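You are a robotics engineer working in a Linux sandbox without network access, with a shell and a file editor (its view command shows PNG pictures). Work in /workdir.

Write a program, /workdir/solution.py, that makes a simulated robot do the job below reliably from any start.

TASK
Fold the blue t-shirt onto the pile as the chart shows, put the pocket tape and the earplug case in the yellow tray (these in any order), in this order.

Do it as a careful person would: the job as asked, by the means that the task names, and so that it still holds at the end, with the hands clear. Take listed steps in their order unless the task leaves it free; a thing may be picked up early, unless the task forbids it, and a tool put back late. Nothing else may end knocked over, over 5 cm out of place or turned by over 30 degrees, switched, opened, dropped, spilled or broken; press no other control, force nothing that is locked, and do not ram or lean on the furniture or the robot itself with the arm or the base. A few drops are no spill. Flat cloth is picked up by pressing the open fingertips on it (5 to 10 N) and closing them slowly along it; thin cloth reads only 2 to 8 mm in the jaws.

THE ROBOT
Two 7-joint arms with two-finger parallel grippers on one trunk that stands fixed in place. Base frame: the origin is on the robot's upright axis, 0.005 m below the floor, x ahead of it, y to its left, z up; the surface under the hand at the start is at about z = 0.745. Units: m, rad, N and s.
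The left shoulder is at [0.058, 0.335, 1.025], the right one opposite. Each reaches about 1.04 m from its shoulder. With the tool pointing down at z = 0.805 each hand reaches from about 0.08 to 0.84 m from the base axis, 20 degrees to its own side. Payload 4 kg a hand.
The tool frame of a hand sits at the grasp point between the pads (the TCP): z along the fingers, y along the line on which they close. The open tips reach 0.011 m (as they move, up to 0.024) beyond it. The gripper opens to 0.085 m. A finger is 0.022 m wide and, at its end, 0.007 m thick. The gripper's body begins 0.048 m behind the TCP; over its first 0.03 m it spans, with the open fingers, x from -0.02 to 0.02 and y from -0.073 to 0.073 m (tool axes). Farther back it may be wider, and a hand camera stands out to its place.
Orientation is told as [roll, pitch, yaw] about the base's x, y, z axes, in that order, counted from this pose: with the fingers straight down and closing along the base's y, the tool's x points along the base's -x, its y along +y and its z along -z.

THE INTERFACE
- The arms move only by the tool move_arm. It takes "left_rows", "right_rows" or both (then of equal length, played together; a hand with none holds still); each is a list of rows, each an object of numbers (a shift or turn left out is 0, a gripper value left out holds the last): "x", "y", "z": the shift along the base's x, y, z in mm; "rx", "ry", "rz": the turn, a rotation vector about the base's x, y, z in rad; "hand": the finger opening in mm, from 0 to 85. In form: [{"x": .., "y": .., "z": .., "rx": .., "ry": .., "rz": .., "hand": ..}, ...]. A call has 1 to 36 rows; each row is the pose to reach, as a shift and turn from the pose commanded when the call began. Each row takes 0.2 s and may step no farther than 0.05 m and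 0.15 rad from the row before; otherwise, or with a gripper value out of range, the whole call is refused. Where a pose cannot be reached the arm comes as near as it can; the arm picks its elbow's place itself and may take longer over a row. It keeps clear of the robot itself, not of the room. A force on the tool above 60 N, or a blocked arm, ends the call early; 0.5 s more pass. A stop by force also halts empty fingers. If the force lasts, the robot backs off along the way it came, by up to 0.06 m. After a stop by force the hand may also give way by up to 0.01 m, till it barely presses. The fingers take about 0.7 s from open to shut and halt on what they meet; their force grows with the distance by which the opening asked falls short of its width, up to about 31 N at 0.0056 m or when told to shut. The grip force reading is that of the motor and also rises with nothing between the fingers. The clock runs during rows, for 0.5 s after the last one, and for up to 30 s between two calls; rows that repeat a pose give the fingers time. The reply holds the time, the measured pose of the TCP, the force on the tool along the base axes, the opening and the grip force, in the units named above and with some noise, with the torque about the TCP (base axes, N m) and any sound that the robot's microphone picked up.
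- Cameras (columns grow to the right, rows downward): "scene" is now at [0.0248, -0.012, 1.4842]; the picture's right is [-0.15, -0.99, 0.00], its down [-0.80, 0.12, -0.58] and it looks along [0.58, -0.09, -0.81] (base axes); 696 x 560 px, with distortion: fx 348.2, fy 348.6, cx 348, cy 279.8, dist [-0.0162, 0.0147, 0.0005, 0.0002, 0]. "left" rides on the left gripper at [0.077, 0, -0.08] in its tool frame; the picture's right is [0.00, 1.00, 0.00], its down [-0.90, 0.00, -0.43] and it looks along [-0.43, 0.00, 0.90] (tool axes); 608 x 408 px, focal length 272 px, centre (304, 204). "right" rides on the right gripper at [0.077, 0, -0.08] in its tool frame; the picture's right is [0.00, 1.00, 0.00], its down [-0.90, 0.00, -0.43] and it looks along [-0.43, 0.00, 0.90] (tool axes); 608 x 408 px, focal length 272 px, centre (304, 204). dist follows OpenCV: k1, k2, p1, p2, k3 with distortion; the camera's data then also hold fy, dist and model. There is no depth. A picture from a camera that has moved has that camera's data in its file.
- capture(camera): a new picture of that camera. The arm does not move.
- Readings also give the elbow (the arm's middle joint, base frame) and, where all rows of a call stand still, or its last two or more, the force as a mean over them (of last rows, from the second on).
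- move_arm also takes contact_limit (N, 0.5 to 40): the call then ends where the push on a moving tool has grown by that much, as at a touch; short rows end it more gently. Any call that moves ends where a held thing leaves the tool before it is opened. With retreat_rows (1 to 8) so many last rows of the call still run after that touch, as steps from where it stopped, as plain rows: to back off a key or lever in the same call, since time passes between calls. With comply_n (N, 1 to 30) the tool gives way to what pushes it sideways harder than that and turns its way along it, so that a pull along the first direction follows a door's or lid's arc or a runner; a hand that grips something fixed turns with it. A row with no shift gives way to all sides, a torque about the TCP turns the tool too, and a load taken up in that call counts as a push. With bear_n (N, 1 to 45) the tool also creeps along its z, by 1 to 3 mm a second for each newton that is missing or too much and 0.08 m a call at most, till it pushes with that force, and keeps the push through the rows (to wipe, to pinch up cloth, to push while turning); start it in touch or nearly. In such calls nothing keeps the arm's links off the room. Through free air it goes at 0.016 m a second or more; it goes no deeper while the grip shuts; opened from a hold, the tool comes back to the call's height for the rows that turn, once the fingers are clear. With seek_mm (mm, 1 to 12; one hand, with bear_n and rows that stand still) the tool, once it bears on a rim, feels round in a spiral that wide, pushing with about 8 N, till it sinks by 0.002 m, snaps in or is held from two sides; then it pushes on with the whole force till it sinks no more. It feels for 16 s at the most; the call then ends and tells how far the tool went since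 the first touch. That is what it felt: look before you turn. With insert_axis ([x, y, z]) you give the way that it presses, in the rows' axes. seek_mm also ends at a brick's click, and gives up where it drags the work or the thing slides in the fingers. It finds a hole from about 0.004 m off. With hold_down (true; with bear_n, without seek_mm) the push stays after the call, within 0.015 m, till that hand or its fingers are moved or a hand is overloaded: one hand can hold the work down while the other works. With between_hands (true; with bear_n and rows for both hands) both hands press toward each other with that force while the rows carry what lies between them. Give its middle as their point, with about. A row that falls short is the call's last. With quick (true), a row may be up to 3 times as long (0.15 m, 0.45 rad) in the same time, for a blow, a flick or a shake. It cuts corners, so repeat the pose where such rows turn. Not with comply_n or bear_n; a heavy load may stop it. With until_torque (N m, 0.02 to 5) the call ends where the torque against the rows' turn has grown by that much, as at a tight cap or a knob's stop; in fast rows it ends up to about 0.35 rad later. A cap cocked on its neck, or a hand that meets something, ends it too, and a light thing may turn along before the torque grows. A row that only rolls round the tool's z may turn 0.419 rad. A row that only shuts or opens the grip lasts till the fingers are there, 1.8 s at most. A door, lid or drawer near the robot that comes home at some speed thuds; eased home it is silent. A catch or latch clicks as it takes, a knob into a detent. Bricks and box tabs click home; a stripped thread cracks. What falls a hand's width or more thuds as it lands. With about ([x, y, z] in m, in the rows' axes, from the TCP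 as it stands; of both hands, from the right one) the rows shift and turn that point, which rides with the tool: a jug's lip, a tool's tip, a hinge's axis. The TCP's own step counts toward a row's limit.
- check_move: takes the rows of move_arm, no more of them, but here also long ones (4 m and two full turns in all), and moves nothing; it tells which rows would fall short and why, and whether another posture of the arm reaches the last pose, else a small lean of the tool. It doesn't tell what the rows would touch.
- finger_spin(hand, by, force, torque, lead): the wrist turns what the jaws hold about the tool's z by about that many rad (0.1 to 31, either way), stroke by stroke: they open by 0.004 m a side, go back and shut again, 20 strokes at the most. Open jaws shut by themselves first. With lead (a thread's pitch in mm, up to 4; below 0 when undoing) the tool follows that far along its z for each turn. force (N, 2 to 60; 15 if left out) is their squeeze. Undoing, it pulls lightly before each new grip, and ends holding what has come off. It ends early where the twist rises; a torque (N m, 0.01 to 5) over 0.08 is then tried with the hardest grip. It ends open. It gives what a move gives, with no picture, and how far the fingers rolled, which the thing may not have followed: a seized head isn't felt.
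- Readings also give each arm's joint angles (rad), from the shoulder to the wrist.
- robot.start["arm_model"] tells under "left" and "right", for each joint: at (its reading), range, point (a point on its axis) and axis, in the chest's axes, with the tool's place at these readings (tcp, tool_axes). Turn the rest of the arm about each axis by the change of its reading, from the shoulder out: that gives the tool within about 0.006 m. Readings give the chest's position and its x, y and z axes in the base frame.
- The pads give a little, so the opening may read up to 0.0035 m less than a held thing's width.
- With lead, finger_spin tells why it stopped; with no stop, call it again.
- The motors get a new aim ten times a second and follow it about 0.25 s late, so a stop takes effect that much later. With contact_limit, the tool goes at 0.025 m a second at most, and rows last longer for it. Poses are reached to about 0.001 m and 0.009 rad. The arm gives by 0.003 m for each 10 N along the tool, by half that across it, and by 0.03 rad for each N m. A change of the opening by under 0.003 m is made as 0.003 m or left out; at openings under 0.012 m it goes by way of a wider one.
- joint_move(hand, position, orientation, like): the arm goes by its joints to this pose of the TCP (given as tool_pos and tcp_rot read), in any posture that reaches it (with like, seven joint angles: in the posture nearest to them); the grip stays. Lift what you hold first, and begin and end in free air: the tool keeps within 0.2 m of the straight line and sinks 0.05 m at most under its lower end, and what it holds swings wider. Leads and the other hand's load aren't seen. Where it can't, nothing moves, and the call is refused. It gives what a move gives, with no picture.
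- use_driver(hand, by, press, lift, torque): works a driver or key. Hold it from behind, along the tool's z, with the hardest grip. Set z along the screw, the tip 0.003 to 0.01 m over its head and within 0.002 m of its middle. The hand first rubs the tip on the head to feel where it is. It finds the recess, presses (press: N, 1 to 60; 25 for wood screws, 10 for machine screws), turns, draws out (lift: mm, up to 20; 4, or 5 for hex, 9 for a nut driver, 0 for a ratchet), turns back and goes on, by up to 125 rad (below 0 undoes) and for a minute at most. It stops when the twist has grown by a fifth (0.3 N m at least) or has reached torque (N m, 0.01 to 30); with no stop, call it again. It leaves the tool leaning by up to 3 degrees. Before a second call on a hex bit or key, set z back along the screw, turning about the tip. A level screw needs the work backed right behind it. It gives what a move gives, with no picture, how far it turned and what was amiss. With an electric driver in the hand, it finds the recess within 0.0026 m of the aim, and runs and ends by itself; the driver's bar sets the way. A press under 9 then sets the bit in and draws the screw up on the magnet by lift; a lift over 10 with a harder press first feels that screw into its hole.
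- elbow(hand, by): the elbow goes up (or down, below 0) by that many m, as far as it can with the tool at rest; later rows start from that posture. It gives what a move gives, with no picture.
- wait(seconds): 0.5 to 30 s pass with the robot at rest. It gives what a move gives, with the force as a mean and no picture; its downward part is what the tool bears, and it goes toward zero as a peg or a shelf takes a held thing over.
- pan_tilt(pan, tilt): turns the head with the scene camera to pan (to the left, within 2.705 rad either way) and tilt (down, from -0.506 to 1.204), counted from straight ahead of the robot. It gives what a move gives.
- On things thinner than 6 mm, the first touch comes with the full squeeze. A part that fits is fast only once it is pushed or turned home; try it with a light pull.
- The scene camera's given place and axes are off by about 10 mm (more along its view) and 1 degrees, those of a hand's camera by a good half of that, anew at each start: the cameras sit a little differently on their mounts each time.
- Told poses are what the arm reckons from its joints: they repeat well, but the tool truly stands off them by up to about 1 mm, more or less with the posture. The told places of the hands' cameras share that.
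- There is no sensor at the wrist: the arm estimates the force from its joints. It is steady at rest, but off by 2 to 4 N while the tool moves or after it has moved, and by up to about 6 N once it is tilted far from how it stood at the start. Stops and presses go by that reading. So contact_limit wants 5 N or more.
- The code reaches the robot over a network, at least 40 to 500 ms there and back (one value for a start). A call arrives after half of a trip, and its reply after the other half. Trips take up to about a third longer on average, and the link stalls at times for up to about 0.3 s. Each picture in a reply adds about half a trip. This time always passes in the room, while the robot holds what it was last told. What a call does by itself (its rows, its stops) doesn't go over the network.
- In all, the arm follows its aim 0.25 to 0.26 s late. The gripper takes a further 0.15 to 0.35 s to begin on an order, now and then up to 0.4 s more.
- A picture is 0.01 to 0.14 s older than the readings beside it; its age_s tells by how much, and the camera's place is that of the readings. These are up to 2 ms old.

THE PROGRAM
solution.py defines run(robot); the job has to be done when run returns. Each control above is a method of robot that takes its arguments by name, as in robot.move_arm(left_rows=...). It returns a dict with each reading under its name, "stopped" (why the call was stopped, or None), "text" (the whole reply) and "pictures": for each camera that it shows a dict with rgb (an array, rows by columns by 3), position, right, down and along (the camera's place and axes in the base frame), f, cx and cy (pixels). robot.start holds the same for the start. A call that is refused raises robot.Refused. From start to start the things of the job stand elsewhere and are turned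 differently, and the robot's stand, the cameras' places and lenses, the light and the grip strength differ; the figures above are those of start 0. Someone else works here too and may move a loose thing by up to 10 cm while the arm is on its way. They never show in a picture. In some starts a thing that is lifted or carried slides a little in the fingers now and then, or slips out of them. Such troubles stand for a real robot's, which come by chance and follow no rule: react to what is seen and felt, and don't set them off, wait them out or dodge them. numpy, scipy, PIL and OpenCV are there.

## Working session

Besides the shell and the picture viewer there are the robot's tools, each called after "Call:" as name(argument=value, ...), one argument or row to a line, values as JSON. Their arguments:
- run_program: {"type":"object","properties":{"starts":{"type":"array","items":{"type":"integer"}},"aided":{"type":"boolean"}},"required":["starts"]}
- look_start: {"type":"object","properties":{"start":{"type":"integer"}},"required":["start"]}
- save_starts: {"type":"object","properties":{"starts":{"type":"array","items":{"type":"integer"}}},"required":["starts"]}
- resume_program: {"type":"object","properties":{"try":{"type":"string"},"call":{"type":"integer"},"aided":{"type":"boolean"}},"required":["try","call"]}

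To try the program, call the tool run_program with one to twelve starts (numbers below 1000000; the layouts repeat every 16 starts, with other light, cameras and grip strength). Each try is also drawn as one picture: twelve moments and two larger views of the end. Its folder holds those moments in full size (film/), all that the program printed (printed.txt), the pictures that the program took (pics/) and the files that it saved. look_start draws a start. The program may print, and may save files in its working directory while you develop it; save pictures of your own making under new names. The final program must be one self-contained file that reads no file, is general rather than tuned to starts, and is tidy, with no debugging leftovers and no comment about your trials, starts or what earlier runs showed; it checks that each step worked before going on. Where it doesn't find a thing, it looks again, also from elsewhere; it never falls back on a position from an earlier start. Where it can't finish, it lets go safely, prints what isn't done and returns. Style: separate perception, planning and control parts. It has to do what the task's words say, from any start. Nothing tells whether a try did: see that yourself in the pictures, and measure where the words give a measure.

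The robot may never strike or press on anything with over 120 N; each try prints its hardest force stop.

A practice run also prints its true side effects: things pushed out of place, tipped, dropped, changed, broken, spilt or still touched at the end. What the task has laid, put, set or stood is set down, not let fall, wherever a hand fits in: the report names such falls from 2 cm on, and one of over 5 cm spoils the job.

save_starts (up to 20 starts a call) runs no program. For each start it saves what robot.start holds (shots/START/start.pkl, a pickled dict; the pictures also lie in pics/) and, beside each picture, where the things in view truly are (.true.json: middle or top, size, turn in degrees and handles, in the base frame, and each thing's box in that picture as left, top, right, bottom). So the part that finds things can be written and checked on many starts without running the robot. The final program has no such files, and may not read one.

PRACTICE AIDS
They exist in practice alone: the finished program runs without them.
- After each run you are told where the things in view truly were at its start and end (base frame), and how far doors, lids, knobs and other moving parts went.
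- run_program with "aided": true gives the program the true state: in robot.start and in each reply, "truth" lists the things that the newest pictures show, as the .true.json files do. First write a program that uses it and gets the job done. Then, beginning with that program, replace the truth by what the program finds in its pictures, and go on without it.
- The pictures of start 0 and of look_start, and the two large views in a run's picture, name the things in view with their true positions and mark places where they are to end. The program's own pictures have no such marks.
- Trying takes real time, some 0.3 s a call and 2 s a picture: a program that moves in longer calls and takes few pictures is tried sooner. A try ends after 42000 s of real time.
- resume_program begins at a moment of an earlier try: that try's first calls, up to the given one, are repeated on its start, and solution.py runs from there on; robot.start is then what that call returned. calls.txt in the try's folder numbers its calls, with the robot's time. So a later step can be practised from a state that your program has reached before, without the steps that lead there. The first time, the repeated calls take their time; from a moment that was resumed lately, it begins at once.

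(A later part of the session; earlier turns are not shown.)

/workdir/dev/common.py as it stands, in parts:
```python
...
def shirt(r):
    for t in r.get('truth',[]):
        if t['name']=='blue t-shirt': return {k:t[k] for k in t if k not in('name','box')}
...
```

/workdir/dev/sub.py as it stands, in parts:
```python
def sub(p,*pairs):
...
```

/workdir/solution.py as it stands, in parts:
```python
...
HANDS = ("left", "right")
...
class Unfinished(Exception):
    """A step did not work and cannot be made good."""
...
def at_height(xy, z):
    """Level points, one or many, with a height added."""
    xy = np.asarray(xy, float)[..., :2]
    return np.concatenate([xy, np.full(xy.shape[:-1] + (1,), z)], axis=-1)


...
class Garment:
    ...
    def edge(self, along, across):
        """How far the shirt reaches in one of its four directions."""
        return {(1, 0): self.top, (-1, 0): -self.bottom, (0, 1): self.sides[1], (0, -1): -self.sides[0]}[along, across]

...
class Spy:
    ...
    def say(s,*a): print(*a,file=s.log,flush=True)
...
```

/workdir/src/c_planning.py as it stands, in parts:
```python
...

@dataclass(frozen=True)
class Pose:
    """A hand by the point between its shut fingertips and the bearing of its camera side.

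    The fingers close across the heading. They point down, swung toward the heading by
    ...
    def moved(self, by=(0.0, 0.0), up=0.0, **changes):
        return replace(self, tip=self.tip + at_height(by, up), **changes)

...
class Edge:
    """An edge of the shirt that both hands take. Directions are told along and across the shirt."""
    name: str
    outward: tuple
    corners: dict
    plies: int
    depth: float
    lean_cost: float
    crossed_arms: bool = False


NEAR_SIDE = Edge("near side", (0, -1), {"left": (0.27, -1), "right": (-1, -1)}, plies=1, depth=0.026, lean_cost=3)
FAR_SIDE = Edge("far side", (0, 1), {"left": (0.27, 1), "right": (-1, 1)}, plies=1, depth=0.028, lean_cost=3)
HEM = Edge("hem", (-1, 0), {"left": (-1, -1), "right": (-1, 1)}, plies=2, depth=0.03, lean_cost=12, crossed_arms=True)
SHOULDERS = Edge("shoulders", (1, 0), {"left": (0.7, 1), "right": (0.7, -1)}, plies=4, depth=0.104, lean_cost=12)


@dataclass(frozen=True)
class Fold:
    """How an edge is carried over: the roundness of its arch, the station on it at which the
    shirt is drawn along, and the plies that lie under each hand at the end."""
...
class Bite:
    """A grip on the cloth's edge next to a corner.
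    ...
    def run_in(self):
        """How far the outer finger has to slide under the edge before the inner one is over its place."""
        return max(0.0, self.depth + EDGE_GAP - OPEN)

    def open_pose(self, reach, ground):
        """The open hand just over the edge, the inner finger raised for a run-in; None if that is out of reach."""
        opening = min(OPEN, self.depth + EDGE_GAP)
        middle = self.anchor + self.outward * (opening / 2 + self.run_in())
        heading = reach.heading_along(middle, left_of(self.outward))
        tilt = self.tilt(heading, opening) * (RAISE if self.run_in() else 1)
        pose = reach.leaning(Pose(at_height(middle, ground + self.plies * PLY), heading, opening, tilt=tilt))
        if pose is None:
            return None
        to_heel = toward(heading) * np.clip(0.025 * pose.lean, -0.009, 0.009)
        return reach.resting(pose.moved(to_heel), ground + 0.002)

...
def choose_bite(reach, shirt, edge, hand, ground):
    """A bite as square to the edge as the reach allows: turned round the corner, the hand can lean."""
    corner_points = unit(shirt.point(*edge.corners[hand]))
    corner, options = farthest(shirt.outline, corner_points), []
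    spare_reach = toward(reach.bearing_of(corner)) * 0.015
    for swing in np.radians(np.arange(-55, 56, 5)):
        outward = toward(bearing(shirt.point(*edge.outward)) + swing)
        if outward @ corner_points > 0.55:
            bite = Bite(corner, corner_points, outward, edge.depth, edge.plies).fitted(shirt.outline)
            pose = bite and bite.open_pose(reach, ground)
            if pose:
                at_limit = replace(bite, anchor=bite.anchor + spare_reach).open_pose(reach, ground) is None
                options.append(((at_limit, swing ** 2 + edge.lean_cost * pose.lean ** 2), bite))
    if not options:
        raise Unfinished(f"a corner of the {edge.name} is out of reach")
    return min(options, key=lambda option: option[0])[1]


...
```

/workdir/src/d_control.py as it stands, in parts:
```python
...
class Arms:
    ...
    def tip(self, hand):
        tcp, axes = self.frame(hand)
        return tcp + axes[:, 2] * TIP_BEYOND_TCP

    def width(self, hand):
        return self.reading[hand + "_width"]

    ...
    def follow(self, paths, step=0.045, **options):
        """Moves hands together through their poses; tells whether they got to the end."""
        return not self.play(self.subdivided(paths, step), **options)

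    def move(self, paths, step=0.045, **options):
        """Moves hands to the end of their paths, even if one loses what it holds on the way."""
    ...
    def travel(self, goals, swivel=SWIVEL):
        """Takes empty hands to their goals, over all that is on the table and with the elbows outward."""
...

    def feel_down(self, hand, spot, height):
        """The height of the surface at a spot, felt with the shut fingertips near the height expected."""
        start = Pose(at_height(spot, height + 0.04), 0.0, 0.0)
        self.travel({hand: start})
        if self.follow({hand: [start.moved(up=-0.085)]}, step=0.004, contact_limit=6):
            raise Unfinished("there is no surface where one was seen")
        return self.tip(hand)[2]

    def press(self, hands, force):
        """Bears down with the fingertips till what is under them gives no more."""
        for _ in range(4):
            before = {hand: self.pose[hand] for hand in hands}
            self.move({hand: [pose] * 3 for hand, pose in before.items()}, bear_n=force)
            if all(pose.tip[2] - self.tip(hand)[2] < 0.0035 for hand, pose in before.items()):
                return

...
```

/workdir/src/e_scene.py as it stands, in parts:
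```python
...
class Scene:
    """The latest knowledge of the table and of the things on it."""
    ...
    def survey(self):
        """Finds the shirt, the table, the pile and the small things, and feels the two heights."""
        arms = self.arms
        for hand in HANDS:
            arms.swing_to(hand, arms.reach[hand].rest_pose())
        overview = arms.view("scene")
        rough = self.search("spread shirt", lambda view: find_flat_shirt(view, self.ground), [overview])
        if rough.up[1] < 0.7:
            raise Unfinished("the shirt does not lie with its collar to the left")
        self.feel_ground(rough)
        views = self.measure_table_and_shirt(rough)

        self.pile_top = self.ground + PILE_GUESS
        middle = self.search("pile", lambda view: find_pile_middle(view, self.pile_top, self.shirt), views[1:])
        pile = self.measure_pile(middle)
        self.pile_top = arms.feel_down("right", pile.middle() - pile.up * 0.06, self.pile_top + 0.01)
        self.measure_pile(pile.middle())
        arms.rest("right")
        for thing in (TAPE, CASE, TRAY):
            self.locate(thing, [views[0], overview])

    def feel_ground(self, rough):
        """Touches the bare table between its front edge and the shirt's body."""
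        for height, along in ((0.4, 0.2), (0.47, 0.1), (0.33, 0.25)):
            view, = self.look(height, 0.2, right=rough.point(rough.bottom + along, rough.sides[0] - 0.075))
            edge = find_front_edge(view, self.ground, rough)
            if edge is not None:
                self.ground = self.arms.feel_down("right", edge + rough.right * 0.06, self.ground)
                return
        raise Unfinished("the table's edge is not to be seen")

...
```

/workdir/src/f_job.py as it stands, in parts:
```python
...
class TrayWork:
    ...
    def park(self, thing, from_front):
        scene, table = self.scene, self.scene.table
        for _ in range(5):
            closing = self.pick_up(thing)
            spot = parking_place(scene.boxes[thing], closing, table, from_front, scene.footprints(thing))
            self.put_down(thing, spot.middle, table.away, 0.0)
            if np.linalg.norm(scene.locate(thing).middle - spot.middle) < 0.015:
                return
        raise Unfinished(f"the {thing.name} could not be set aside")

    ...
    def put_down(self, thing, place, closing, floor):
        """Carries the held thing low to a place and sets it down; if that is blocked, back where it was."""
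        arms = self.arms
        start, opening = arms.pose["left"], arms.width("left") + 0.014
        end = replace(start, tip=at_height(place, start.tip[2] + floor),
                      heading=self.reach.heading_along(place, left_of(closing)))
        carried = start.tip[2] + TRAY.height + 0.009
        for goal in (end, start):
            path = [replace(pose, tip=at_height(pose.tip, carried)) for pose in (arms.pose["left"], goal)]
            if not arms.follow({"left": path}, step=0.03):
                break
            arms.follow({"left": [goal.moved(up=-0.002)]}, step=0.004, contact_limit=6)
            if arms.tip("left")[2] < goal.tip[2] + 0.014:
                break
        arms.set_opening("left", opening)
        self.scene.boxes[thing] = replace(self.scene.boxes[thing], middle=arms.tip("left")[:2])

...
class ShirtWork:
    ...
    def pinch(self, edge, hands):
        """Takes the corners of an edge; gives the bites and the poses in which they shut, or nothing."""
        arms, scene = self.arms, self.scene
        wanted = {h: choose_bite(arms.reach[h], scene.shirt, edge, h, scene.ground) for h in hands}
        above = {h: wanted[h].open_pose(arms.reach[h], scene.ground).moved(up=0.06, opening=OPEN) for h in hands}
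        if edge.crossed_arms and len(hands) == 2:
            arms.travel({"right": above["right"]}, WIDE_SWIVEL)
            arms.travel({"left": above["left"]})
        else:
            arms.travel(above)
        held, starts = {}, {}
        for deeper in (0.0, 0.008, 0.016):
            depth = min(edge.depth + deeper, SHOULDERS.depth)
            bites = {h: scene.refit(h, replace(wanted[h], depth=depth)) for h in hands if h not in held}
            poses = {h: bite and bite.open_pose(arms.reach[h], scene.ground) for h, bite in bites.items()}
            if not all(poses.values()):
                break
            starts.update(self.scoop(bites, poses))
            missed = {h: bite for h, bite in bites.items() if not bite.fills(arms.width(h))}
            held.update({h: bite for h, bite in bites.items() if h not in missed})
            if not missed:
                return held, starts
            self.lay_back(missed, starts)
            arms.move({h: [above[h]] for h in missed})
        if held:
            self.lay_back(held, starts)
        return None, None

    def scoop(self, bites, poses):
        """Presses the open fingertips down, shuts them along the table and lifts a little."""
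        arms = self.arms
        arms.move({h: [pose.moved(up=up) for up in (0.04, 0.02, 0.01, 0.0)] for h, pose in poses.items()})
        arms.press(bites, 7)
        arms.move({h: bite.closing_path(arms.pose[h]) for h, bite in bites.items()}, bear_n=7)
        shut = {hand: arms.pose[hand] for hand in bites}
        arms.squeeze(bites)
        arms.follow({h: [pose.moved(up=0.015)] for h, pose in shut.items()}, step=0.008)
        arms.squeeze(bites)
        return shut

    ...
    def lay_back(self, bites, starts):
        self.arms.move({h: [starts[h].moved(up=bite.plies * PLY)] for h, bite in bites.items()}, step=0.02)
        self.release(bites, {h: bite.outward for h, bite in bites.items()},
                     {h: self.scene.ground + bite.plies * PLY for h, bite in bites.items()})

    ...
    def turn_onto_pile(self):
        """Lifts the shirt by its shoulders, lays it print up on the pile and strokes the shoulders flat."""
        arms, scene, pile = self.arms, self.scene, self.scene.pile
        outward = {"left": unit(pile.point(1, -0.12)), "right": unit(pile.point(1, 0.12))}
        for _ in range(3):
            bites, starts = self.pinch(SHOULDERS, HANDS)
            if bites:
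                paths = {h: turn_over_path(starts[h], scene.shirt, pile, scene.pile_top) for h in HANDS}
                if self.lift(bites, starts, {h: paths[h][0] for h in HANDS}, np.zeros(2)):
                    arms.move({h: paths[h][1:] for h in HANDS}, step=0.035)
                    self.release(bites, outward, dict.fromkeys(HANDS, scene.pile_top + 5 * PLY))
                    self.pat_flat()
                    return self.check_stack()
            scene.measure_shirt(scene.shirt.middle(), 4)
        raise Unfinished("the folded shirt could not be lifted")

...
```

View /tmp/b.png

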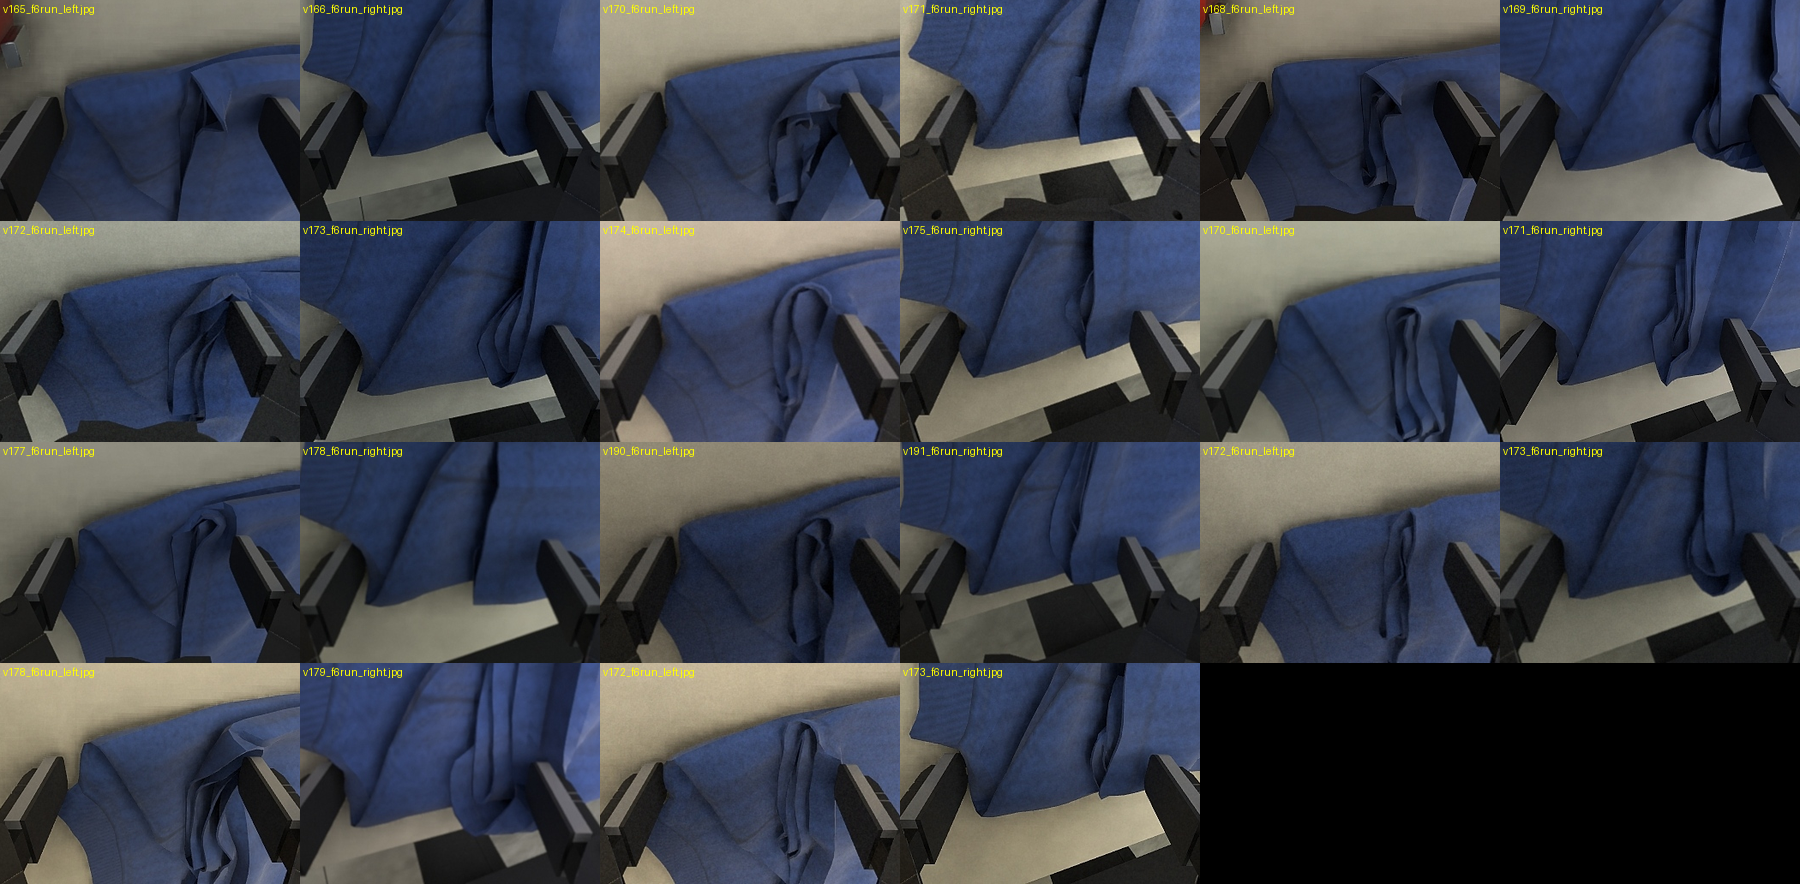

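```bash
cd /workdir && cp -r src old/src_v7 && cat dev/sub.py dev/build.py dev/wrap.py dev/h_film.py dev/h_scan.py
```

```text
def sub(p,*pairs):
    p='/workdir/src/'+p; s=open(p).read()
    for a,b in pairs:
        if isinstance(a,tuple):
            i=s.index(a[0]); j=s.index(a[1],i) if a[1] else len(s); s=s[:i]+b+s[j:]
        else:
            assert s.count(a)==1,(a,s.count(a)); s=s.replace(a,b)
    open(p,'w').write(s)
"""build.py final | dev FIRST LAST [state.pkl,state.pkl|-] [hook.py ...]   (FIRST is taken from the state's name if one is given)"""
import sys,glob,base64,zlib,re
src=''.join(open(f).read() for f in sorted(glob.glob('/workdir/src/*.py')))
if sys.argv[1]=='dev':
    st=[]
    if len(sys.argv)>4 and sys.argv[4]!='-':
        for f in sys.argv[4].split(','):
            f,=glob.glob(f); print(f)
            st.append((int(re.search(r'state(\d+)',f)[1]),base64.b64encode(zlib.compress(open(f,'rb').read())).decode()))
    src+=open('/workdir/dev/wrap.py').read()+f'\nFIRST,LAST={sys.argv[2]},{sys.argv[3]}\nSTATE={st!r}\n'
    for f in sys.argv[5:]: src+=open(f).read()
compile(src,'solution.py','exec'); open('/workdir/solution.py','w').write(src)

# ---------------- development wrapper ----------------
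import pickle, time, traceback, base64, zlib, os
np.set_printoptions(precision=3, suppress=True, linewidth=200)
class Spy:
    def __init__(s, robot):
        s._r=robot; s.start=robot.start; s.Refused=robot.Refused; s.n=0; s.t0=time.time(); s.truth={}; s.log=open('log.txt','w'); s.k=0; s.tag=''
    def say(s,*a): print(*a,file=s.log,flush=True)
    def __getattr__(s,name):
        def f(**kw):
            try: r=getattr(s._r,name)(**kw)
            except Exception as e: s.say('REFUSED',name,e); raise
            s.n+=1
            for t in r.get('truth',[]):
                if 'centre' in t: s.truth[t['name']+(str(t['foot_top_z'][0]>s.ground+0.01) if t['name'].startswith('folded') else '')]=t
            if name=='capture':
                s.say(f'{s.n} capture',kw['camera'])
                p=r['pictures'][kw['camera']]
                cv2.imwrite(f"v{s.n:03d}_{s.tag}_{kw['camera']}.jpg",p['rgb'][...,::-1],[1,97])
                pickle.dump({k:v for k,v in p.items() if k!='rgb'},open(f"v{s.n:03d}.pkl",'wb'))
            else:
                odd=[l for l in r['text'].split('\n') if not l.startswith(('left_','right_','time','chest','head','left joints','right joints','truth'))]
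                s.say(f"{s.n} {name} t={r['time']} real={time.time()-s.t0:.0f}",{k:(len(v) if k.endswith('rows') else v) for k,v in kw.items() if k not in('position','orientation','like')},*odd)
                for h in HANDS:
                    if h+'_rows' in kw or kw.get('hand')==h: s.say('     ',h[0],r[h+'_tool_pos'],'F',r[h+'_force'],'w',r[h+'_width'],'g',r[h+'_grip_force'],'q',np.round(r[h+'_joint angles'],1))
            return r
        return f
class Job:
    def __init__(s,robot):
        s.arms=Arms(robot); s.scene=Scene(s.arms); s.tray=TrayWork(s.arms,s.scene); s.work=ShirtWork(s.arms,s.scene)
    def end(s): s.arms.rest(*HANDS)
    def steps(s):
        w=s.work
        return [s.scene.survey,s.tray.make_room,w.fold_near_side,w.fold_far_side,w.fold_hem_up,w.draw_pile_near,w.turn_onto_pile,w.push_pile_back,s.tray.fill_tray,s.end]
    def __getstate__(s): return {k:v for k,v in s.__dict__.items() if k!='steps'}
def describe(job,spy):
    sc=job.scene
    for k in ('shirt','pile'):
        g=getattr(sc,k,None)
        if g is not None: spy.say(f'  seen {k}: middle',g.middle(),f'dir {np.degrees(bearing(g.up)):.1f} L {g.length:.3f} W {g.width:.3f} neckoff {g.neck()-g.sides.mean():.3f}')
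    spy.say('  ground',sc.ground,sc.pile_top,sc.table)
    for k,t in spy.truth.items(): spy.say('  true',k,{a:b for a,b in t.items() if a not in('name','box')})
def film(job,spy,cams=('left','right','scene')):
    for c in cams: spy.capture(camera=c)
def run(robot):
    spy=Spy(robot); spy.ground=0.74
    if STATE:
        rd=spy.wait(seconds=0.5)
        first,job=min(((i,pickle.loads(zlib.decompress(base64.b64decode(s)))) for i,s in STATE),key=lambda x:sum(np.linalg.norm(x[1].arms.reach[h].tool_frame(x[1].arms.pose[h])[0]-rd[h+'_tool_pos']) for h in HANDS))
        job.arms.robot=spy; job.arms.reading=rd; spy.ground=job.scene.ground
    else: job=Job(spy); first=FIRST
    hook(job,spy)
    steps=job.steps()
    for i,step in list(enumerate(steps))[first:LAST]:
        spy.tag=f's{i}'; spy.say('=== STEP',i,step.__name__)
        try: step(); after(job,spy,i)
        except Exception as e:
            spy.say(traceback.format_exc()); print('FAILED in',step.__name__,repr(e)); film(job,spy); describe(job,spy); break
        spy.ground=job.scene.ground; describe(job,spy)
        job.arms.robot=None; rd=job.arms.reading; job.arms.reading=None
        pickle.dump(job,open(f'state{i+1}_call{spy.n}.pkl','wb')); job.arms.robot=spy; job.arms.reading=rd
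    print('real',round(time.time()-spy.t0))
def after(job,spy,i): pass
def hook(job,spy): pass
import sys,types
if __name__ not in sys.modules or getattr(sys.modules[__name__],'Job',None) is not Job:
    pass
_m=types.ModuleType('sol'); sys.modules['sol']=_m
for _k,_v in list(globals().items()):
    if isinstance(_v,(type,types.FunctionType)) and _v.__module__==__name__: _v.__module__='sol'; setattr(_m,_k,_v)
def hook(job,spy):
    def shot(name,cams=('left','right')):
        tag=spy.tag; spy.tag='f'+tag[1:]+name; film(job,spy,cams); spy.tag=tag
        t=spy.truth.get('blue t-shirt')
        if t and name=='land': spy.say('LAND',tag,t['own_corners'],t['neck'])
    scoop,release=ShirtWork.scoop,ShirtWork.release
    def s(self,*a):
        r=scoop(self,*a); shot('scoop'); return r
    def rel(self,*a):
        if spy.tag in('s4','s6'): shot('land')
        return release(self,*a)
    ShirtWork.scoop,ShirtWork.release=s,rel
    variant(job,spy,int(round(spy.start['left_tool_pos'][0]*1e4+spy.start['right_tool_pos'][1]*1e4)))
def variant(job,spy,k): pass
def scan(job,spy,hand,mid,z):
    tag=spy.tag; spy.k+=1; spy.tag=f'h{spy.k}'
    for d in ((0,0),(0.07,0.02),(-0.01,0.075),(-0.03,-0.05)):
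        job.arms.travel({hand:viewing_pose(at_height(mid+d+vec(-0.03,0),z+0.34),lean=0.4)}); job.arms.view(hand)
    spy.tag=tag; spy.say('SCAN',spy.k,mid,z)
def after(job,spy,i):
    if i==6: scan(job,spy,'right',job.scene.pile.middle(),job.scene.pile_top)
```

```bash
cd /workdir && python3 - <<'E'
exec(open('dev/sub.py').read())
sub('c_planning.py',
 ('''    """An edge of the shirt that both hands take. Directions are told along and across the shirt."""
    name: str
    outward: tuple
    corners: dict
    plies: int
    depth: float
''','''    """An edge of the shirt that both hands take, with the depth of each try at a corner.

    Directions are told along and across the shirt."""
    name: str
    outward: tuple
    corners: dict
    plies: int
    depths: tuple
'''),
 (('NEAR_SIDE = Edge(','\n\n@dataclass(frozen=True)\nclass Fold'),'''NEAR_SIDE = Edge("near side", (0, -1), {"left": (0.27, -1), "right": (-1, -1)},
                 plies=1, depths=(0.026, 0.034, 0.042), lean_cost=3)
FAR_SIDE = Edge("far side", (0, 1), {"left": (0.27, 1), "right": (-1, 1)},
                plies=1, depths=(0.028, 0.036, 0.044), lean_cost=3)
HEM = Edge("hem", (-1, 0), {"left": (-1, -1), "right": (-1, 1)},
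           plies=2, depths=(0.03, 0.038, 0.046), lean_cost=12, crossed_arms=True)
SHOULDERS = Edge("shoulders", (1, 0), {"left": (0.7, 1), "right": (0.7, -1)},
                 plies=4, depths=(0.104,), lean_cost=12)
'''),
 ('(RAISE if self.run_in() else 1)','(4 if self.run_in() else 1)'),
 ('RR ** 2','0.63 ** 2'),
 ('outward, edge.depth, edge.plies)','outward, edge.depths[0], edge.plies)'))
sub('d_control.py',
 (('    def feel_down(','    def press('),'''    def touch_down(self, hand, goal):
        """Goes gently down to a pose; gives the height of a touch on the way, once it is felt twice."""
        touched = np.inf
        while not self.follow({hand: [goal]}, step=0.004, contact_limit=6):
            if touched - self.tip(hand)[2] < 0.003:
                return touched
            touched = self.tip(hand)[2]
        return None

    def feel_surface(self, hand, spot, expected):
        """The height of the surface at a spot, felt with the shut fingertips."""
        start = Pose(at_height(spot, expected + 0.04), 0.0, 0.0)
        self.travel({hand: start})
        height = self.touch_down(hand, start.moved(up=-0.085))
        if height is None:
            raise Unfinished("there is no surface where one was seen")
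        return height

'''))
sub('e_scene.py',('self.pile_top = arms.feel_down','self.pile_top = arms.feel_surface'),('self.arms.feel_down','self.arms.feel_surface'))
sub('f_job.py',
 ('''            arms.follow({"left": [goal.moved(up=-0.002)]}, step=0.004, contact_limit=6)
''','''            arms.touch_down("left", goal.moved(up=-0.002))
'''),
 (('        held, starts = {}, {}\n','    def scoop('),'''        held, starts, missed = {}, {}, []
        for depth in edge.depths:
            if missed:
                self.lay_back({h: held.pop(h) for h in missed}, starts)
                arms.move({h: [above[h]] for h in missed})
            bites = {h: scene.refit(h, replace(wanted[h], depth=depth)) for h in hands if h not in held}
            poses = {h: bite and bite.open_pose(arms.reach[h], scene.ground) for h, bite in bites.items()}
            if not all(poses.values()):
                break
            starts.update(self.scoop(bites, poses))
            held.update(bites)
            missed = [h for h, bite in bites.items() if not bite.fills(arms.width(h))]
            if not missed:
                return held, starts
        if held:
            self.lay_back(held, starts)
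        return None, None

'''),
 ('''        for _ in range(3):
            bites, starts = self.pinch(SHOULDERS, HANDS)''','''        for _ in range(5):
            bites, starts = self.pinch(SHOULDERS, HANDS)'''))
E
cat > dev/h_x.py <<'E'
def variant(job,spy,k):
    global SHOULDERS
    one=k%2; spy.say('VARIANT','one' if one else 'both')
    fills=Bite.fills; n=[0]
    def f(self,w):
        if self.plies==4:
            n[0]+=1
            if n[0]==1+(k//2)%2: return False
        return fills(self,w)
    Bite.fills=f
    if one:
        SHOULDERS=replace(SHOULDERS,depths=(0.104,0.107,0.11))
        refit=Scene.refit; cache={}
        def r(self,hand,bite):
            b=refit(self,hand,bite)
            if bite.plies==4:
                if bite.depth==0.104: cache[hand]=b
                else: c=cache[hand]; b=replace(c,depth=bite.depth,anchor=c.anchor-c.outward*(bite.depth-c.depth))
            return b
        Scene.refit=r
E
grep -n "\.depth\b" src/*.py | grep -v "self.depth\|bite.depth"; python3 dev/build.py dev 0 10 - dev/h_film.py dev/h_scan.py dev/h_x.py && python3 -m pyflakes solution.py | head
```

```text
python3.13: No module named pyflakes
```

Call:
run_program(
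  starts=[48,49,51,52,54,55,56,57,59,60,62,63],
  aided=true,
)

```text
start 48: the program ran to its end; ended at 416 s after 219 calls; force stops 0; side effects: ww pile was pushed out of place; ww tray was pushed out of place; picture: runs/028_start48/film.png
truly, at the start (base frame, m): blue t-shirt middle [0.732, -0.196, 0.747], its own corners (two of the hem, then the upper outer ends) [[0.981, -0.563, 0.747], [0.484, -0.563, 0.747], [0.37, -0.014, 0.747], [1.094, -0.013, 0.746]], the middle of its top edge [0.732, 0.118, 0.747], 100% lying open; pocket tape middle [0.387, 0.184, 0.758], turned -173.0 degrees; yellow tray top [0.537, 0.229, 0.749], turned -90.0 degrees; earplug case middle [0.394, 0.355, 0.755], turned 70.0 degrees; yellow tray middle [0.537, 0.229, 0.76], turned -90.0 degrees
truly, at the end (base frame, m): blue t-shirt middle [0.53, -0.346, 0.797], its own corners (two of the hem, then the upper outer ends) [[0.659, -0.308, 0.799], [0.641, -0.376, 0.802], [0.541, -0.29, 0.804], [0.545, -0.405, 0.794]], the middle of its top edge [0.686, -0.327, 0.796], 26% lying open; pocket tape middle [0.693, 0.345, 0.758], turned -91.0 degrees; yellow tray top [0.841, 0.363, 0.749], turned -90.0 degrees; earplug case middle [0.694, 0.408, 0.755], turned 89.0 degrees; folded t-shirt middle [0.52, -0.349, 0.774], turned -86.0 degrees; folded t-shirt middle [0.536, -0.352, 0.754], turned -89.0 degrees
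FAILED in turn_onto_pile Unfinished('the shirt does not show its print as the pile does')
real 4438

start 49: the program ran to its end; ended at 664 s after 284 calls; force stops 0; side effects: none; picture: runs/028_start49/film.png
truly, at the start (base frame, m): blue t-shirt middle [0.723, -0.247, 0.745], its own corners (two of the hem, then the upper outer ends) [[0.937, -0.636, 0.745], [0.442, -0.59, 0.745], [0.379, -0.033, 0.744], [1.1, -0.099, 0.744]], the middle of its top edge [0.751, 0.065, 0.745], 100% lying open; pocket tape middle [0.423, 0.203, 0.756], turned -82.0 degrees; yellow tray top [0.567, 0.193, 0.747], turned -95.0 degrees; earplug case middle [0.41, 0.288, 0.753], turned -131.0 degrees; yellow tray middle [0.567, 0.193, 0.758], turned -95.0 degrees
truly, at the end (base frame, m): blue t-shirt middle [0.502, -0.764, 0.794], its own corners (two of the hem, then the upper outer ends) [[0.643, -0.765, 0.792], [0.55, -0.883, 0.801], [0.532, -0.706, 0.806], [0.519, -0.845, 0.792]], the middle of its top edge [0.673, -0.798, 0.799], 28% lying open; pocket tape middle [0.535, 0.191, 0.76], turned -8.0 degrees; yellow tray top [0.566, 0.191, 0.747], turned -94.0 degrees; earplug case middle [0.6, 0.187, 0.757], turned 176.0 degrees; folded t-shirt middle [0.514, -0.769, 0.772], turned -102.0 degrees; folded t-shirt middle [0.528, -0.783, 0.752], turned -104.0 degrees
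real 5049

start 51: the program ran to its end; ended at 405 s after 213 calls; force stops 0; side effects: ww pile was pushed out of place; ww tray was pushed out of place; picture: runs/028_start51/film.png
truly, at the start (base frame, m): blue t-shirt middle [0.739, -0.257, 0.748], its own corners (two of the hem, then the upper outer ends) [[0.997, -0.617, 0.747], [0.5, -0.63, 0.747], [0.372, -0.084, 0.747], [1.096, -0.065, 0.747]], the middle of its top edge [0.731, 0.056, 0.747], 100% lying open; pocket tape middle [0.382, 0.165, 0.759], turned -97.0 degrees; yellow tray top [0.533, 0.163, 0.75], turned -89.0 degrees; earplug case middle [0.39, 0.321, 0.756], turned 120.0 degrees; yellow tray middle [0.533, 0.163, 0.761], turned -89.0 degrees
truly, at the end (base frame, m): blue t-shirt middle [0.54, -0.351, 0.795], its own corners (two of the hem, then the upper outer ends) [[0.656, -0.268, 0.801], [0.678, -0.385, 0.796], [0.547, -0.274, 0.805], [0.596, -0.4, 0.801]], the middle of its top edge [0.714, -0.3, 0.784], 29% lying open; pocket tape middle [0.676, 0.28, 0.759], turned -88.0 degrees; yellow tray top [0.822, 0.3, 0.75], turned -88.0 degrees; earplug case middle [0.674, 0.343, 0.756], turned 91.0 degrees; folded t-shirt middle [0.534, -0.337, 0.775], turned -82.0 degrees; folded t-shirt middle [0.55, -0.336, 0.755], turned -85.0 degrees
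FAILED in turn_onto_pile Unfinished('the shirt does not lie square on the pile')
real 4273

start 52: the program ran to its end; ended at 519 s after 285 calls; force stops 0; side effects: none; picture: runs/028_start52/film.png
truly, at the start (base frame, m): blue t-shirt middle [0.759, -0.153, 0.741], its own corners (two of the hem, then the upper outer ends) [[1.018, -0.513, 0.741], [0.521, -0.527, 0.741], [0.392, 0.019, 0.741], [1.116, 0.04, 0.741]], the middle of its top edge [0.75, 0.16, 0.741], 100% lying open; pocket tape middle [0.455, 0.119, 0.752], turned -89.0 degrees; yellow tray top [0.552, 0.266, 0.743], turned -88.0 degrees; earplug case middle [0.497, 0.417, 0.749], turned -22.0 degrees; yellow tray middle [0.552, 0.266, 0.754], turned -88.0 degrees
truly, at the end (base frame, m): blue t-shirt middle [0.571, -0.708, 0.79], its own corners (two of the hem, then the upper outer ends) [[0.698, -0.649, 0.79], [0.695, -0.725, 0.786], [0.573, -0.635, 0.798], [0.617, -0.775, 0.788]], the middle of its top edge [0.745, -0.675, 0.78], 27% lying open; pocket tape middle [0.522, 0.267, 0.756], turned 3.0 degrees; yellow tray top [0.552, 0.267, 0.743], turned -89.0 degrees; earplug case middle [0.588, 0.268, 0.753], turned 1.0 degrees; folded t-shirt middle [0.576, -0.699, 0.769], turned -88.0 degrees; folded t-shirt middle [0.594, -0.702, 0.748], turned -90.0 degrees; yellow tray middle [0.552, 0.267, 0.754], turned -89.0 degrees
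real 4522

start 54: the program ran to its end; ended at 465 s after 214 calls; force stops 0; side effects: ww tray was pushed out of place; ww pile was pushed out of place; picture: runs/028_start54/film.png
truly, at the start (base frame, m): blue t-shirt middle [0.732, -0.153, 0.744], its own corners (two of the hem, then the upper outer ends) [[0.989, -0.514, 0.744], [0.492, -0.526, 0.744], [0.366, 0.021, 0.744], [1.09, 0.038, 0.744]], the middle of its top edge [0.725, 0.16, 0.744], 100% lying open; pocket tape middle [0.396, 0.403, 0.755], turned 95.0 degrees; yellow tray top [0.527, 0.267, 0.746], turned -89.0 degrees; earplug case middle [0.382, 0.235, 0.752], turned -47.0 degrees; yellow tray middle [0.527, 0.267, 0.757], turned -89.0 degrees
truly, at the end (base frame, m): blue t-shirt middle [0.536, -0.346, 0.794], its own corners (two of the hem, then the upper outer ends) [[0.638, -0.271, 0.792], [0.645, -0.438, 0.801], [0.563, -0.276, 0.795], [0.567, -0.413, 0.799]], the middle of its top edge [0.714, -0.308, 0.765], 26% lying open; pocket tape middle [0.675, 0.447, 0.755], turned 91.0 degrees; yellow tray top [0.824, 0.404, 0.746], turned -88.0 degrees; earplug case middle [0.676, 0.385, 0.752], turned 91.0 degrees; folded t-shirt middle [0.521, -0.325, 0.772], turned -90.0 degrees; folded t-shirt middle [0.538, -0.336, 0.751], turned -93.0 degrees
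FAILED in turn_onto_pile Unfinished('the shirt does not lie square on the pile')
real 4486

start 55: the program ran to its end; ended at 438 s after 225 calls; force stops 0; side effects: ww tray was pushed out of place; ww pile was pushed out of place; picture: runs/028_start55/film.png
truly, at the start (base frame, m): blue t-shirt middle [0.683, -0.25, 0.75], its own corners (two of the hem, then the upper outer ends) [[0.912, -0.63, 0.749], [0.415, -0.604, 0.749], [0.331, -0.049, 0.749], [1.054, -0.087, 0.749]], the middle of its top edge [0.699, 0.063, 0.749], 100% lying open; pocket tape middle [0.365, 0.161, 0.761], turned 124.0 degrees; yellow tray top [0.51, 0.185, 0.752], turned -93.0 degrees; earplug case middle [0.355, 0.285, 0.758], turned 135.0 degrees; yellow tray middle [0.51, 0.185, 0.763], turned -93.0 degrees
truly, at the end (base frame, m): blue t-shirt middle [0.544, -0.377, 0.799], its own corners (two of the hem, then the upper outer ends) [[0.645, -0.319, 0.802], [0.646, -0.447, 0.798], [0.561, -0.309, 0.804], [0.587, -0.445, 0.796]], the middle of its top edge [0.71, -0.327, 0.765], 26% lying open; pocket tape middle [0.727, 0.342, 0.761], turned -93.0 degrees; yellow tray top [0.874, 0.291, 0.752], turned -93.0 degrees; earplug case middle [0.724, 0.284, 0.758], turned 87.0 degrees; folded t-shirt middle [0.521, -0.37, 0.777], turned -84.0 degrees; folded t-shirt middle [0.537, -0.367, 0.757], turned -86.0 degrees
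FAILED in turn_onto_pile Unfinished('the shirt does not lie square on the pile')
real 4480

start 56: the program ran to its end; ended at 434 s after 204 calls; force stops 0; side effects: ww tray was pushed out of place; ww pile was pushed out of place; picture: runs/028_start56/film.png
truly, at the start (base frame, m): blue t-shirt middle [0.668, -0.274, 0.743], its own corners (two of the hem, then the upper outer ends) [[0.882, -0.663, 0.743], [0.387, -0.618, 0.743], [0.324, -0.06, 0.742], [1.045, -0.126, 0.742]], the middle of its top edge [0.696, 0.037, 0.743], 100% lying open; pocket tape middle [0.405, 0.045, 0.754], turned -56.0 degrees; yellow tray top [0.512, 0.166, 0.745], turned -95.0 degrees; earplug case middle [0.422, 0.3, 0.751], turned -6.0 degrees; yellow tray middle [0.512, 0.166, 0.756], turned -95.0 degrees
truly, at the end (base frame, m): blue t-shirt middle [0.555, -0.375, 0.792], its own corners (two of the hem, then the upper outer ends) [[0.692, -0.402, 0.79], [0.579, -0.519, 0.795], [0.645, -0.336, 0.796], [0.547, -0.452, 0.791]], the middle of its top edge [0.632, -0.45, 0.814], 24% lying open; pocket tape middle [0.741, 0.333, 0.754], turned 85.0 degrees; yellow tray top [0.887, 0.274, 0.745], turned -96.0 degrees; earplug case middle [0.736, 0.275, 0.751], turned -95.0 degrees; folded t-shirt middle [0.505, -0.404, 0.77], turned -91.0 degrees; folded t-shirt middle [0.521, -0.408, 0.75], turned -93.0 degrees
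FAILED in turn_onto_pile Unfinished('the shirt does not lie square on the pile')
real 4432

start 57: the program ran to its end; ended at 540 s after 225 calls; force stops 0; side effects: ww tray was pushed out of place; ww pile was pushed out of place; picture: runs/028_start57/film.png
truly, at the start (base frame, m): blue t-shirt middle [0.7, -0.165, 0.733], its own corners (two of the hem, then the upper outer ends) [[0.971, -0.517, 0.732], [0.474, -0.547, 0.732], [0.328, -0.005, 0.732], [1.051, 0.039, 0.732]], the middle of its top edge [0.682, 0.147, 0.732], 100% lying open; pocket tape middle [0.357, 0.099, 0.743], turned -52.0 degrees; yellow tray top [0.48, 0.247, 0.734], turned -87.0 degrees; earplug case middle [0.383, 0.372, 0.74], turned -9.0 degrees; yellow tray middle [0.48, 0.247, 0.745], turned -87.0 degrees
truly, at the end (base frame, m): blue t-shirt middle [0.552, -0.336, 0.781], its own corners (two of the hem, then the upper outer ends) [[0.657, -0.271, 0.786], [0.695, -0.38, 0.789], [0.558, -0.249, 0.783], [0.634, -0.391, 0.782]], the middle of its top edge [0.706, -0.273, 0.774], 26% lying open; pocket tape middle [0.655, 0.383, 0.743], turned 93.0 degrees; yellow tray top [0.804, 0.402, 0.734], turned -86.0 degrees; earplug case middle [0.652, 0.439, 0.74], turned 94.0 degrees; folded t-shirt middle [0.524, -0.311, 0.76], turned -91.0 degrees; folded t-shirt middle [0.541, -0.325, 0.74], turned -94.0 degrees
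FAILED in turn_onto_pile Unfinished('the shirt does not lie square on the pile')
real 4921

start 59: the program ran to its end; ended at 486 s after 208 calls; force stops 0; side effects: ww tray was pushed out of place; ww pile was pushed out of place; picture: runs/028_start59/film.png
truly, at the start (base frame, m): blue t-shirt middle [0.726, -0.307, 0.745], its own corners (two of the hem, then the upper outer ends) [[0.956, -0.686, 0.744], [0.459, -0.662, 0.744], [0.373, -0.107, 0.744], [1.097, -0.143, 0.744]], the middle of its top edge [0.742, 0.006, 0.744], 100% lying open; pocket tape middle [0.385, 0.092, 0.756], turned -77.0 degrees; yellow tray top [0.552, 0.127, 0.747], turned -93.0 degrees; earplug case middle [0.43, 0.203, 0.753], turned 146.0 degrees; yellow tray middle [0.552, 0.127, 0.758], turned -93.0 degrees
truly, at the end (base frame, m): blue t-shirt middle [0.548, -0.405, 0.793], its own corners (two of the hem, then the upper outer ends) [[0.668, -0.354, 0.791], [0.657, -0.481, 0.801], [0.571, -0.324, 0.796], [0.622, -0.481, 0.8]], the middle of its top edge [0.702, -0.376, 0.793], 27% lying open; pocket tape middle [0.718, 0.232, 0.756], turned -93.0 degrees; yellow tray top [0.87, 0.243, 0.747], turned -92.0 degrees; earplug case middle [0.722, 0.295, 0.753], turned 88.0 degrees; folded t-shirt middle [0.527, -0.371, 0.772], turned -101.0 degrees; folded t-shirt middle [0.541, -0.384, 0.752], turned -104.0 degrees
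FAILED in turn_onto_pile Unfinished('the shirt does not lie square on the pile')
real 4850

start 60: the program ran to its end; ended at 555 s after 315 calls; force stops 0; side effects: none; picture: runs/028_start60/film.png
truly, at the start (base frame, m): blue t-shirt middle [0.762, -0.294, 0.751], its own corners (two of the hem, then the upper outer ends) [[0.992, -0.673, 0.751], [0.495, -0.649, 0.751], [0.41, -0.094, 0.75], [1.133, -0.13, 0.75]], the middle of its top edge [0.778, 0.019, 0.751], 100% lying open; pocket tape middle [0.456, 0.038, 0.762], turned -86.0 degrees; yellow tray top [0.589, 0.14, 0.753], turned -93.0 degrees; earplug case middle [0.491, 0.26, 0.759], turned -162.0 degrees; yellow tray middle [0.589, 0.14, 0.764], turned -93.0 degrees
truly, at the end (base frame, m): blue t-shirt middle [0.55, -0.84, 0.799], its own corners (two of the hem, then the upper outer ends) [[0.694, -0.805, 0.798], [0.66, -0.939, 0.804], [0.571, -0.766, 0.804], [0.593, -0.922, 0.802]], the middle of its top edge [0.727, -0.822, 0.792], 27% lying open; pocket tape middle [0.556, 0.145, 0.766], turned -4.0 degrees; yellow tray top [0.588, 0.141, 0.753], turned -94.0 degrees; earplug case middle [0.619, 0.14, 0.763], turned 176.0 degrees
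real 4578

start 62: the program ran to its end; ended at 390 s after 201 calls; force stops 0; side effects: ww pile was pushed out of place; ww tray was pushed out of place; picture: runs/028_start62/film.png
truly, at the start (base frame, m): blue t-shirt middle [0.776, -0.238, 0.752], its own corners (two of the hem, then the upper outer ends) [[1.011, -0.614, 0.751], [0.513, -0.596, 0.751], [0.421, -0.042, 0.751], [1.144, -0.069, 0.751]], the middle of its top edge [0.787, 0.075, 0.751], 100% lying open; pocket tape middle [0.438, 0.088, 0.762], turned -77.0 degrees; yellow tray top [0.596, 0.194, 0.753], turned -92.0 degrees; earplug case middle [0.429, 0.166, 0.759], turned -120.0 degrees; yellow tray middle [0.596, 0.194, 0.764], turned -92.0 degrees
truly, at the end (base frame, m): blue t-shirt middle [0.557, -0.4, 0.8], its own corners (two of the hem, then the upper outer ends) [[0.682, -0.344, 0.81], [0.679, -0.486, 0.801], [0.57, -0.315, 0.803], [0.631, -0.469, 0.806]], the middle of its top edge [0.715, -0.358, 0.79], 27% lying open; pocket tape middle [0.734, 0.371, 0.762], turned 89.0 degrees; yellow tray top [0.884, 0.318, 0.753], turned -92.0 degrees; earplug case middle [0.732, 0.311, 0.759], turned -91.0 degrees; folded t-shirt middle [0.556, -0.377, 0.779], turned -90.0 degrees; folded t-shirt middle [0.573, -0.384, 0.759], turned -93.0 degrees
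FAILED in turn_onto_pile Unfinished('the shirt does not lie square on the pile')
real 4531

start 63: the program ran to its end; ended at 440 s after 210 calls; force stops 0; side effects: ww tray was pushed out of place; ww pile was pushed out of place; picture: runs/028_start63/film.png
truly, at the start (base frame, m): blue t-shirt middle [0.719, -0.238, 0.734], its own corners (two of the hem, then the upper outer ends) [[0.982, -0.596, 0.734], [0.485, -0.615, 0.734], [0.351, -0.07, 0.733], [1.074, -0.042, 0.733]], the middle of its top edge [0.707, 0.075, 0.733], 100% lying open; pocket tape middle [0.35, 0.121, 0.745], turned -78.0 degrees; yellow tray top [0.508, 0.179, 0.736], turned -88.0 degrees; earplug case middle [0.445, 0.286, 0.742], turned 16.0 degrees; yellow tray middle [0.508, 0.179, 0.747], turned -88.0 degrees
truly, at the end (base frame, m): blue t-shirt middle [0.551, -0.376, 0.782], its own corners (two of the hem, then the upper outer ends) [[0.638, -0.266, 0.78], [0.692, -0.411, 0.782], [0.532, -0.29, 0.785], [0.631, -0.411, 0.784]], the middle of its top edge [0.696, -0.304, 0.773], 27% lying open; pocket tape middle [0.668, 0.303, 0.745], turned -88.0 degrees; yellow tray top [0.816, 0.325, 0.736], turned -88.0 degrees; earplug case middle [0.667, 0.362, 0.742], turned 92.0 degrees; folded t-shirt middle [0.535, -0.353, 0.761], turned -71.0 degrees; folded t-shirt middle [0.55, -0.356, 0.741], turned -73.0 degrees
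FAILED in turn_onto_pile Unfinished('the shirt does not lie square on the pile')
real 4521
```

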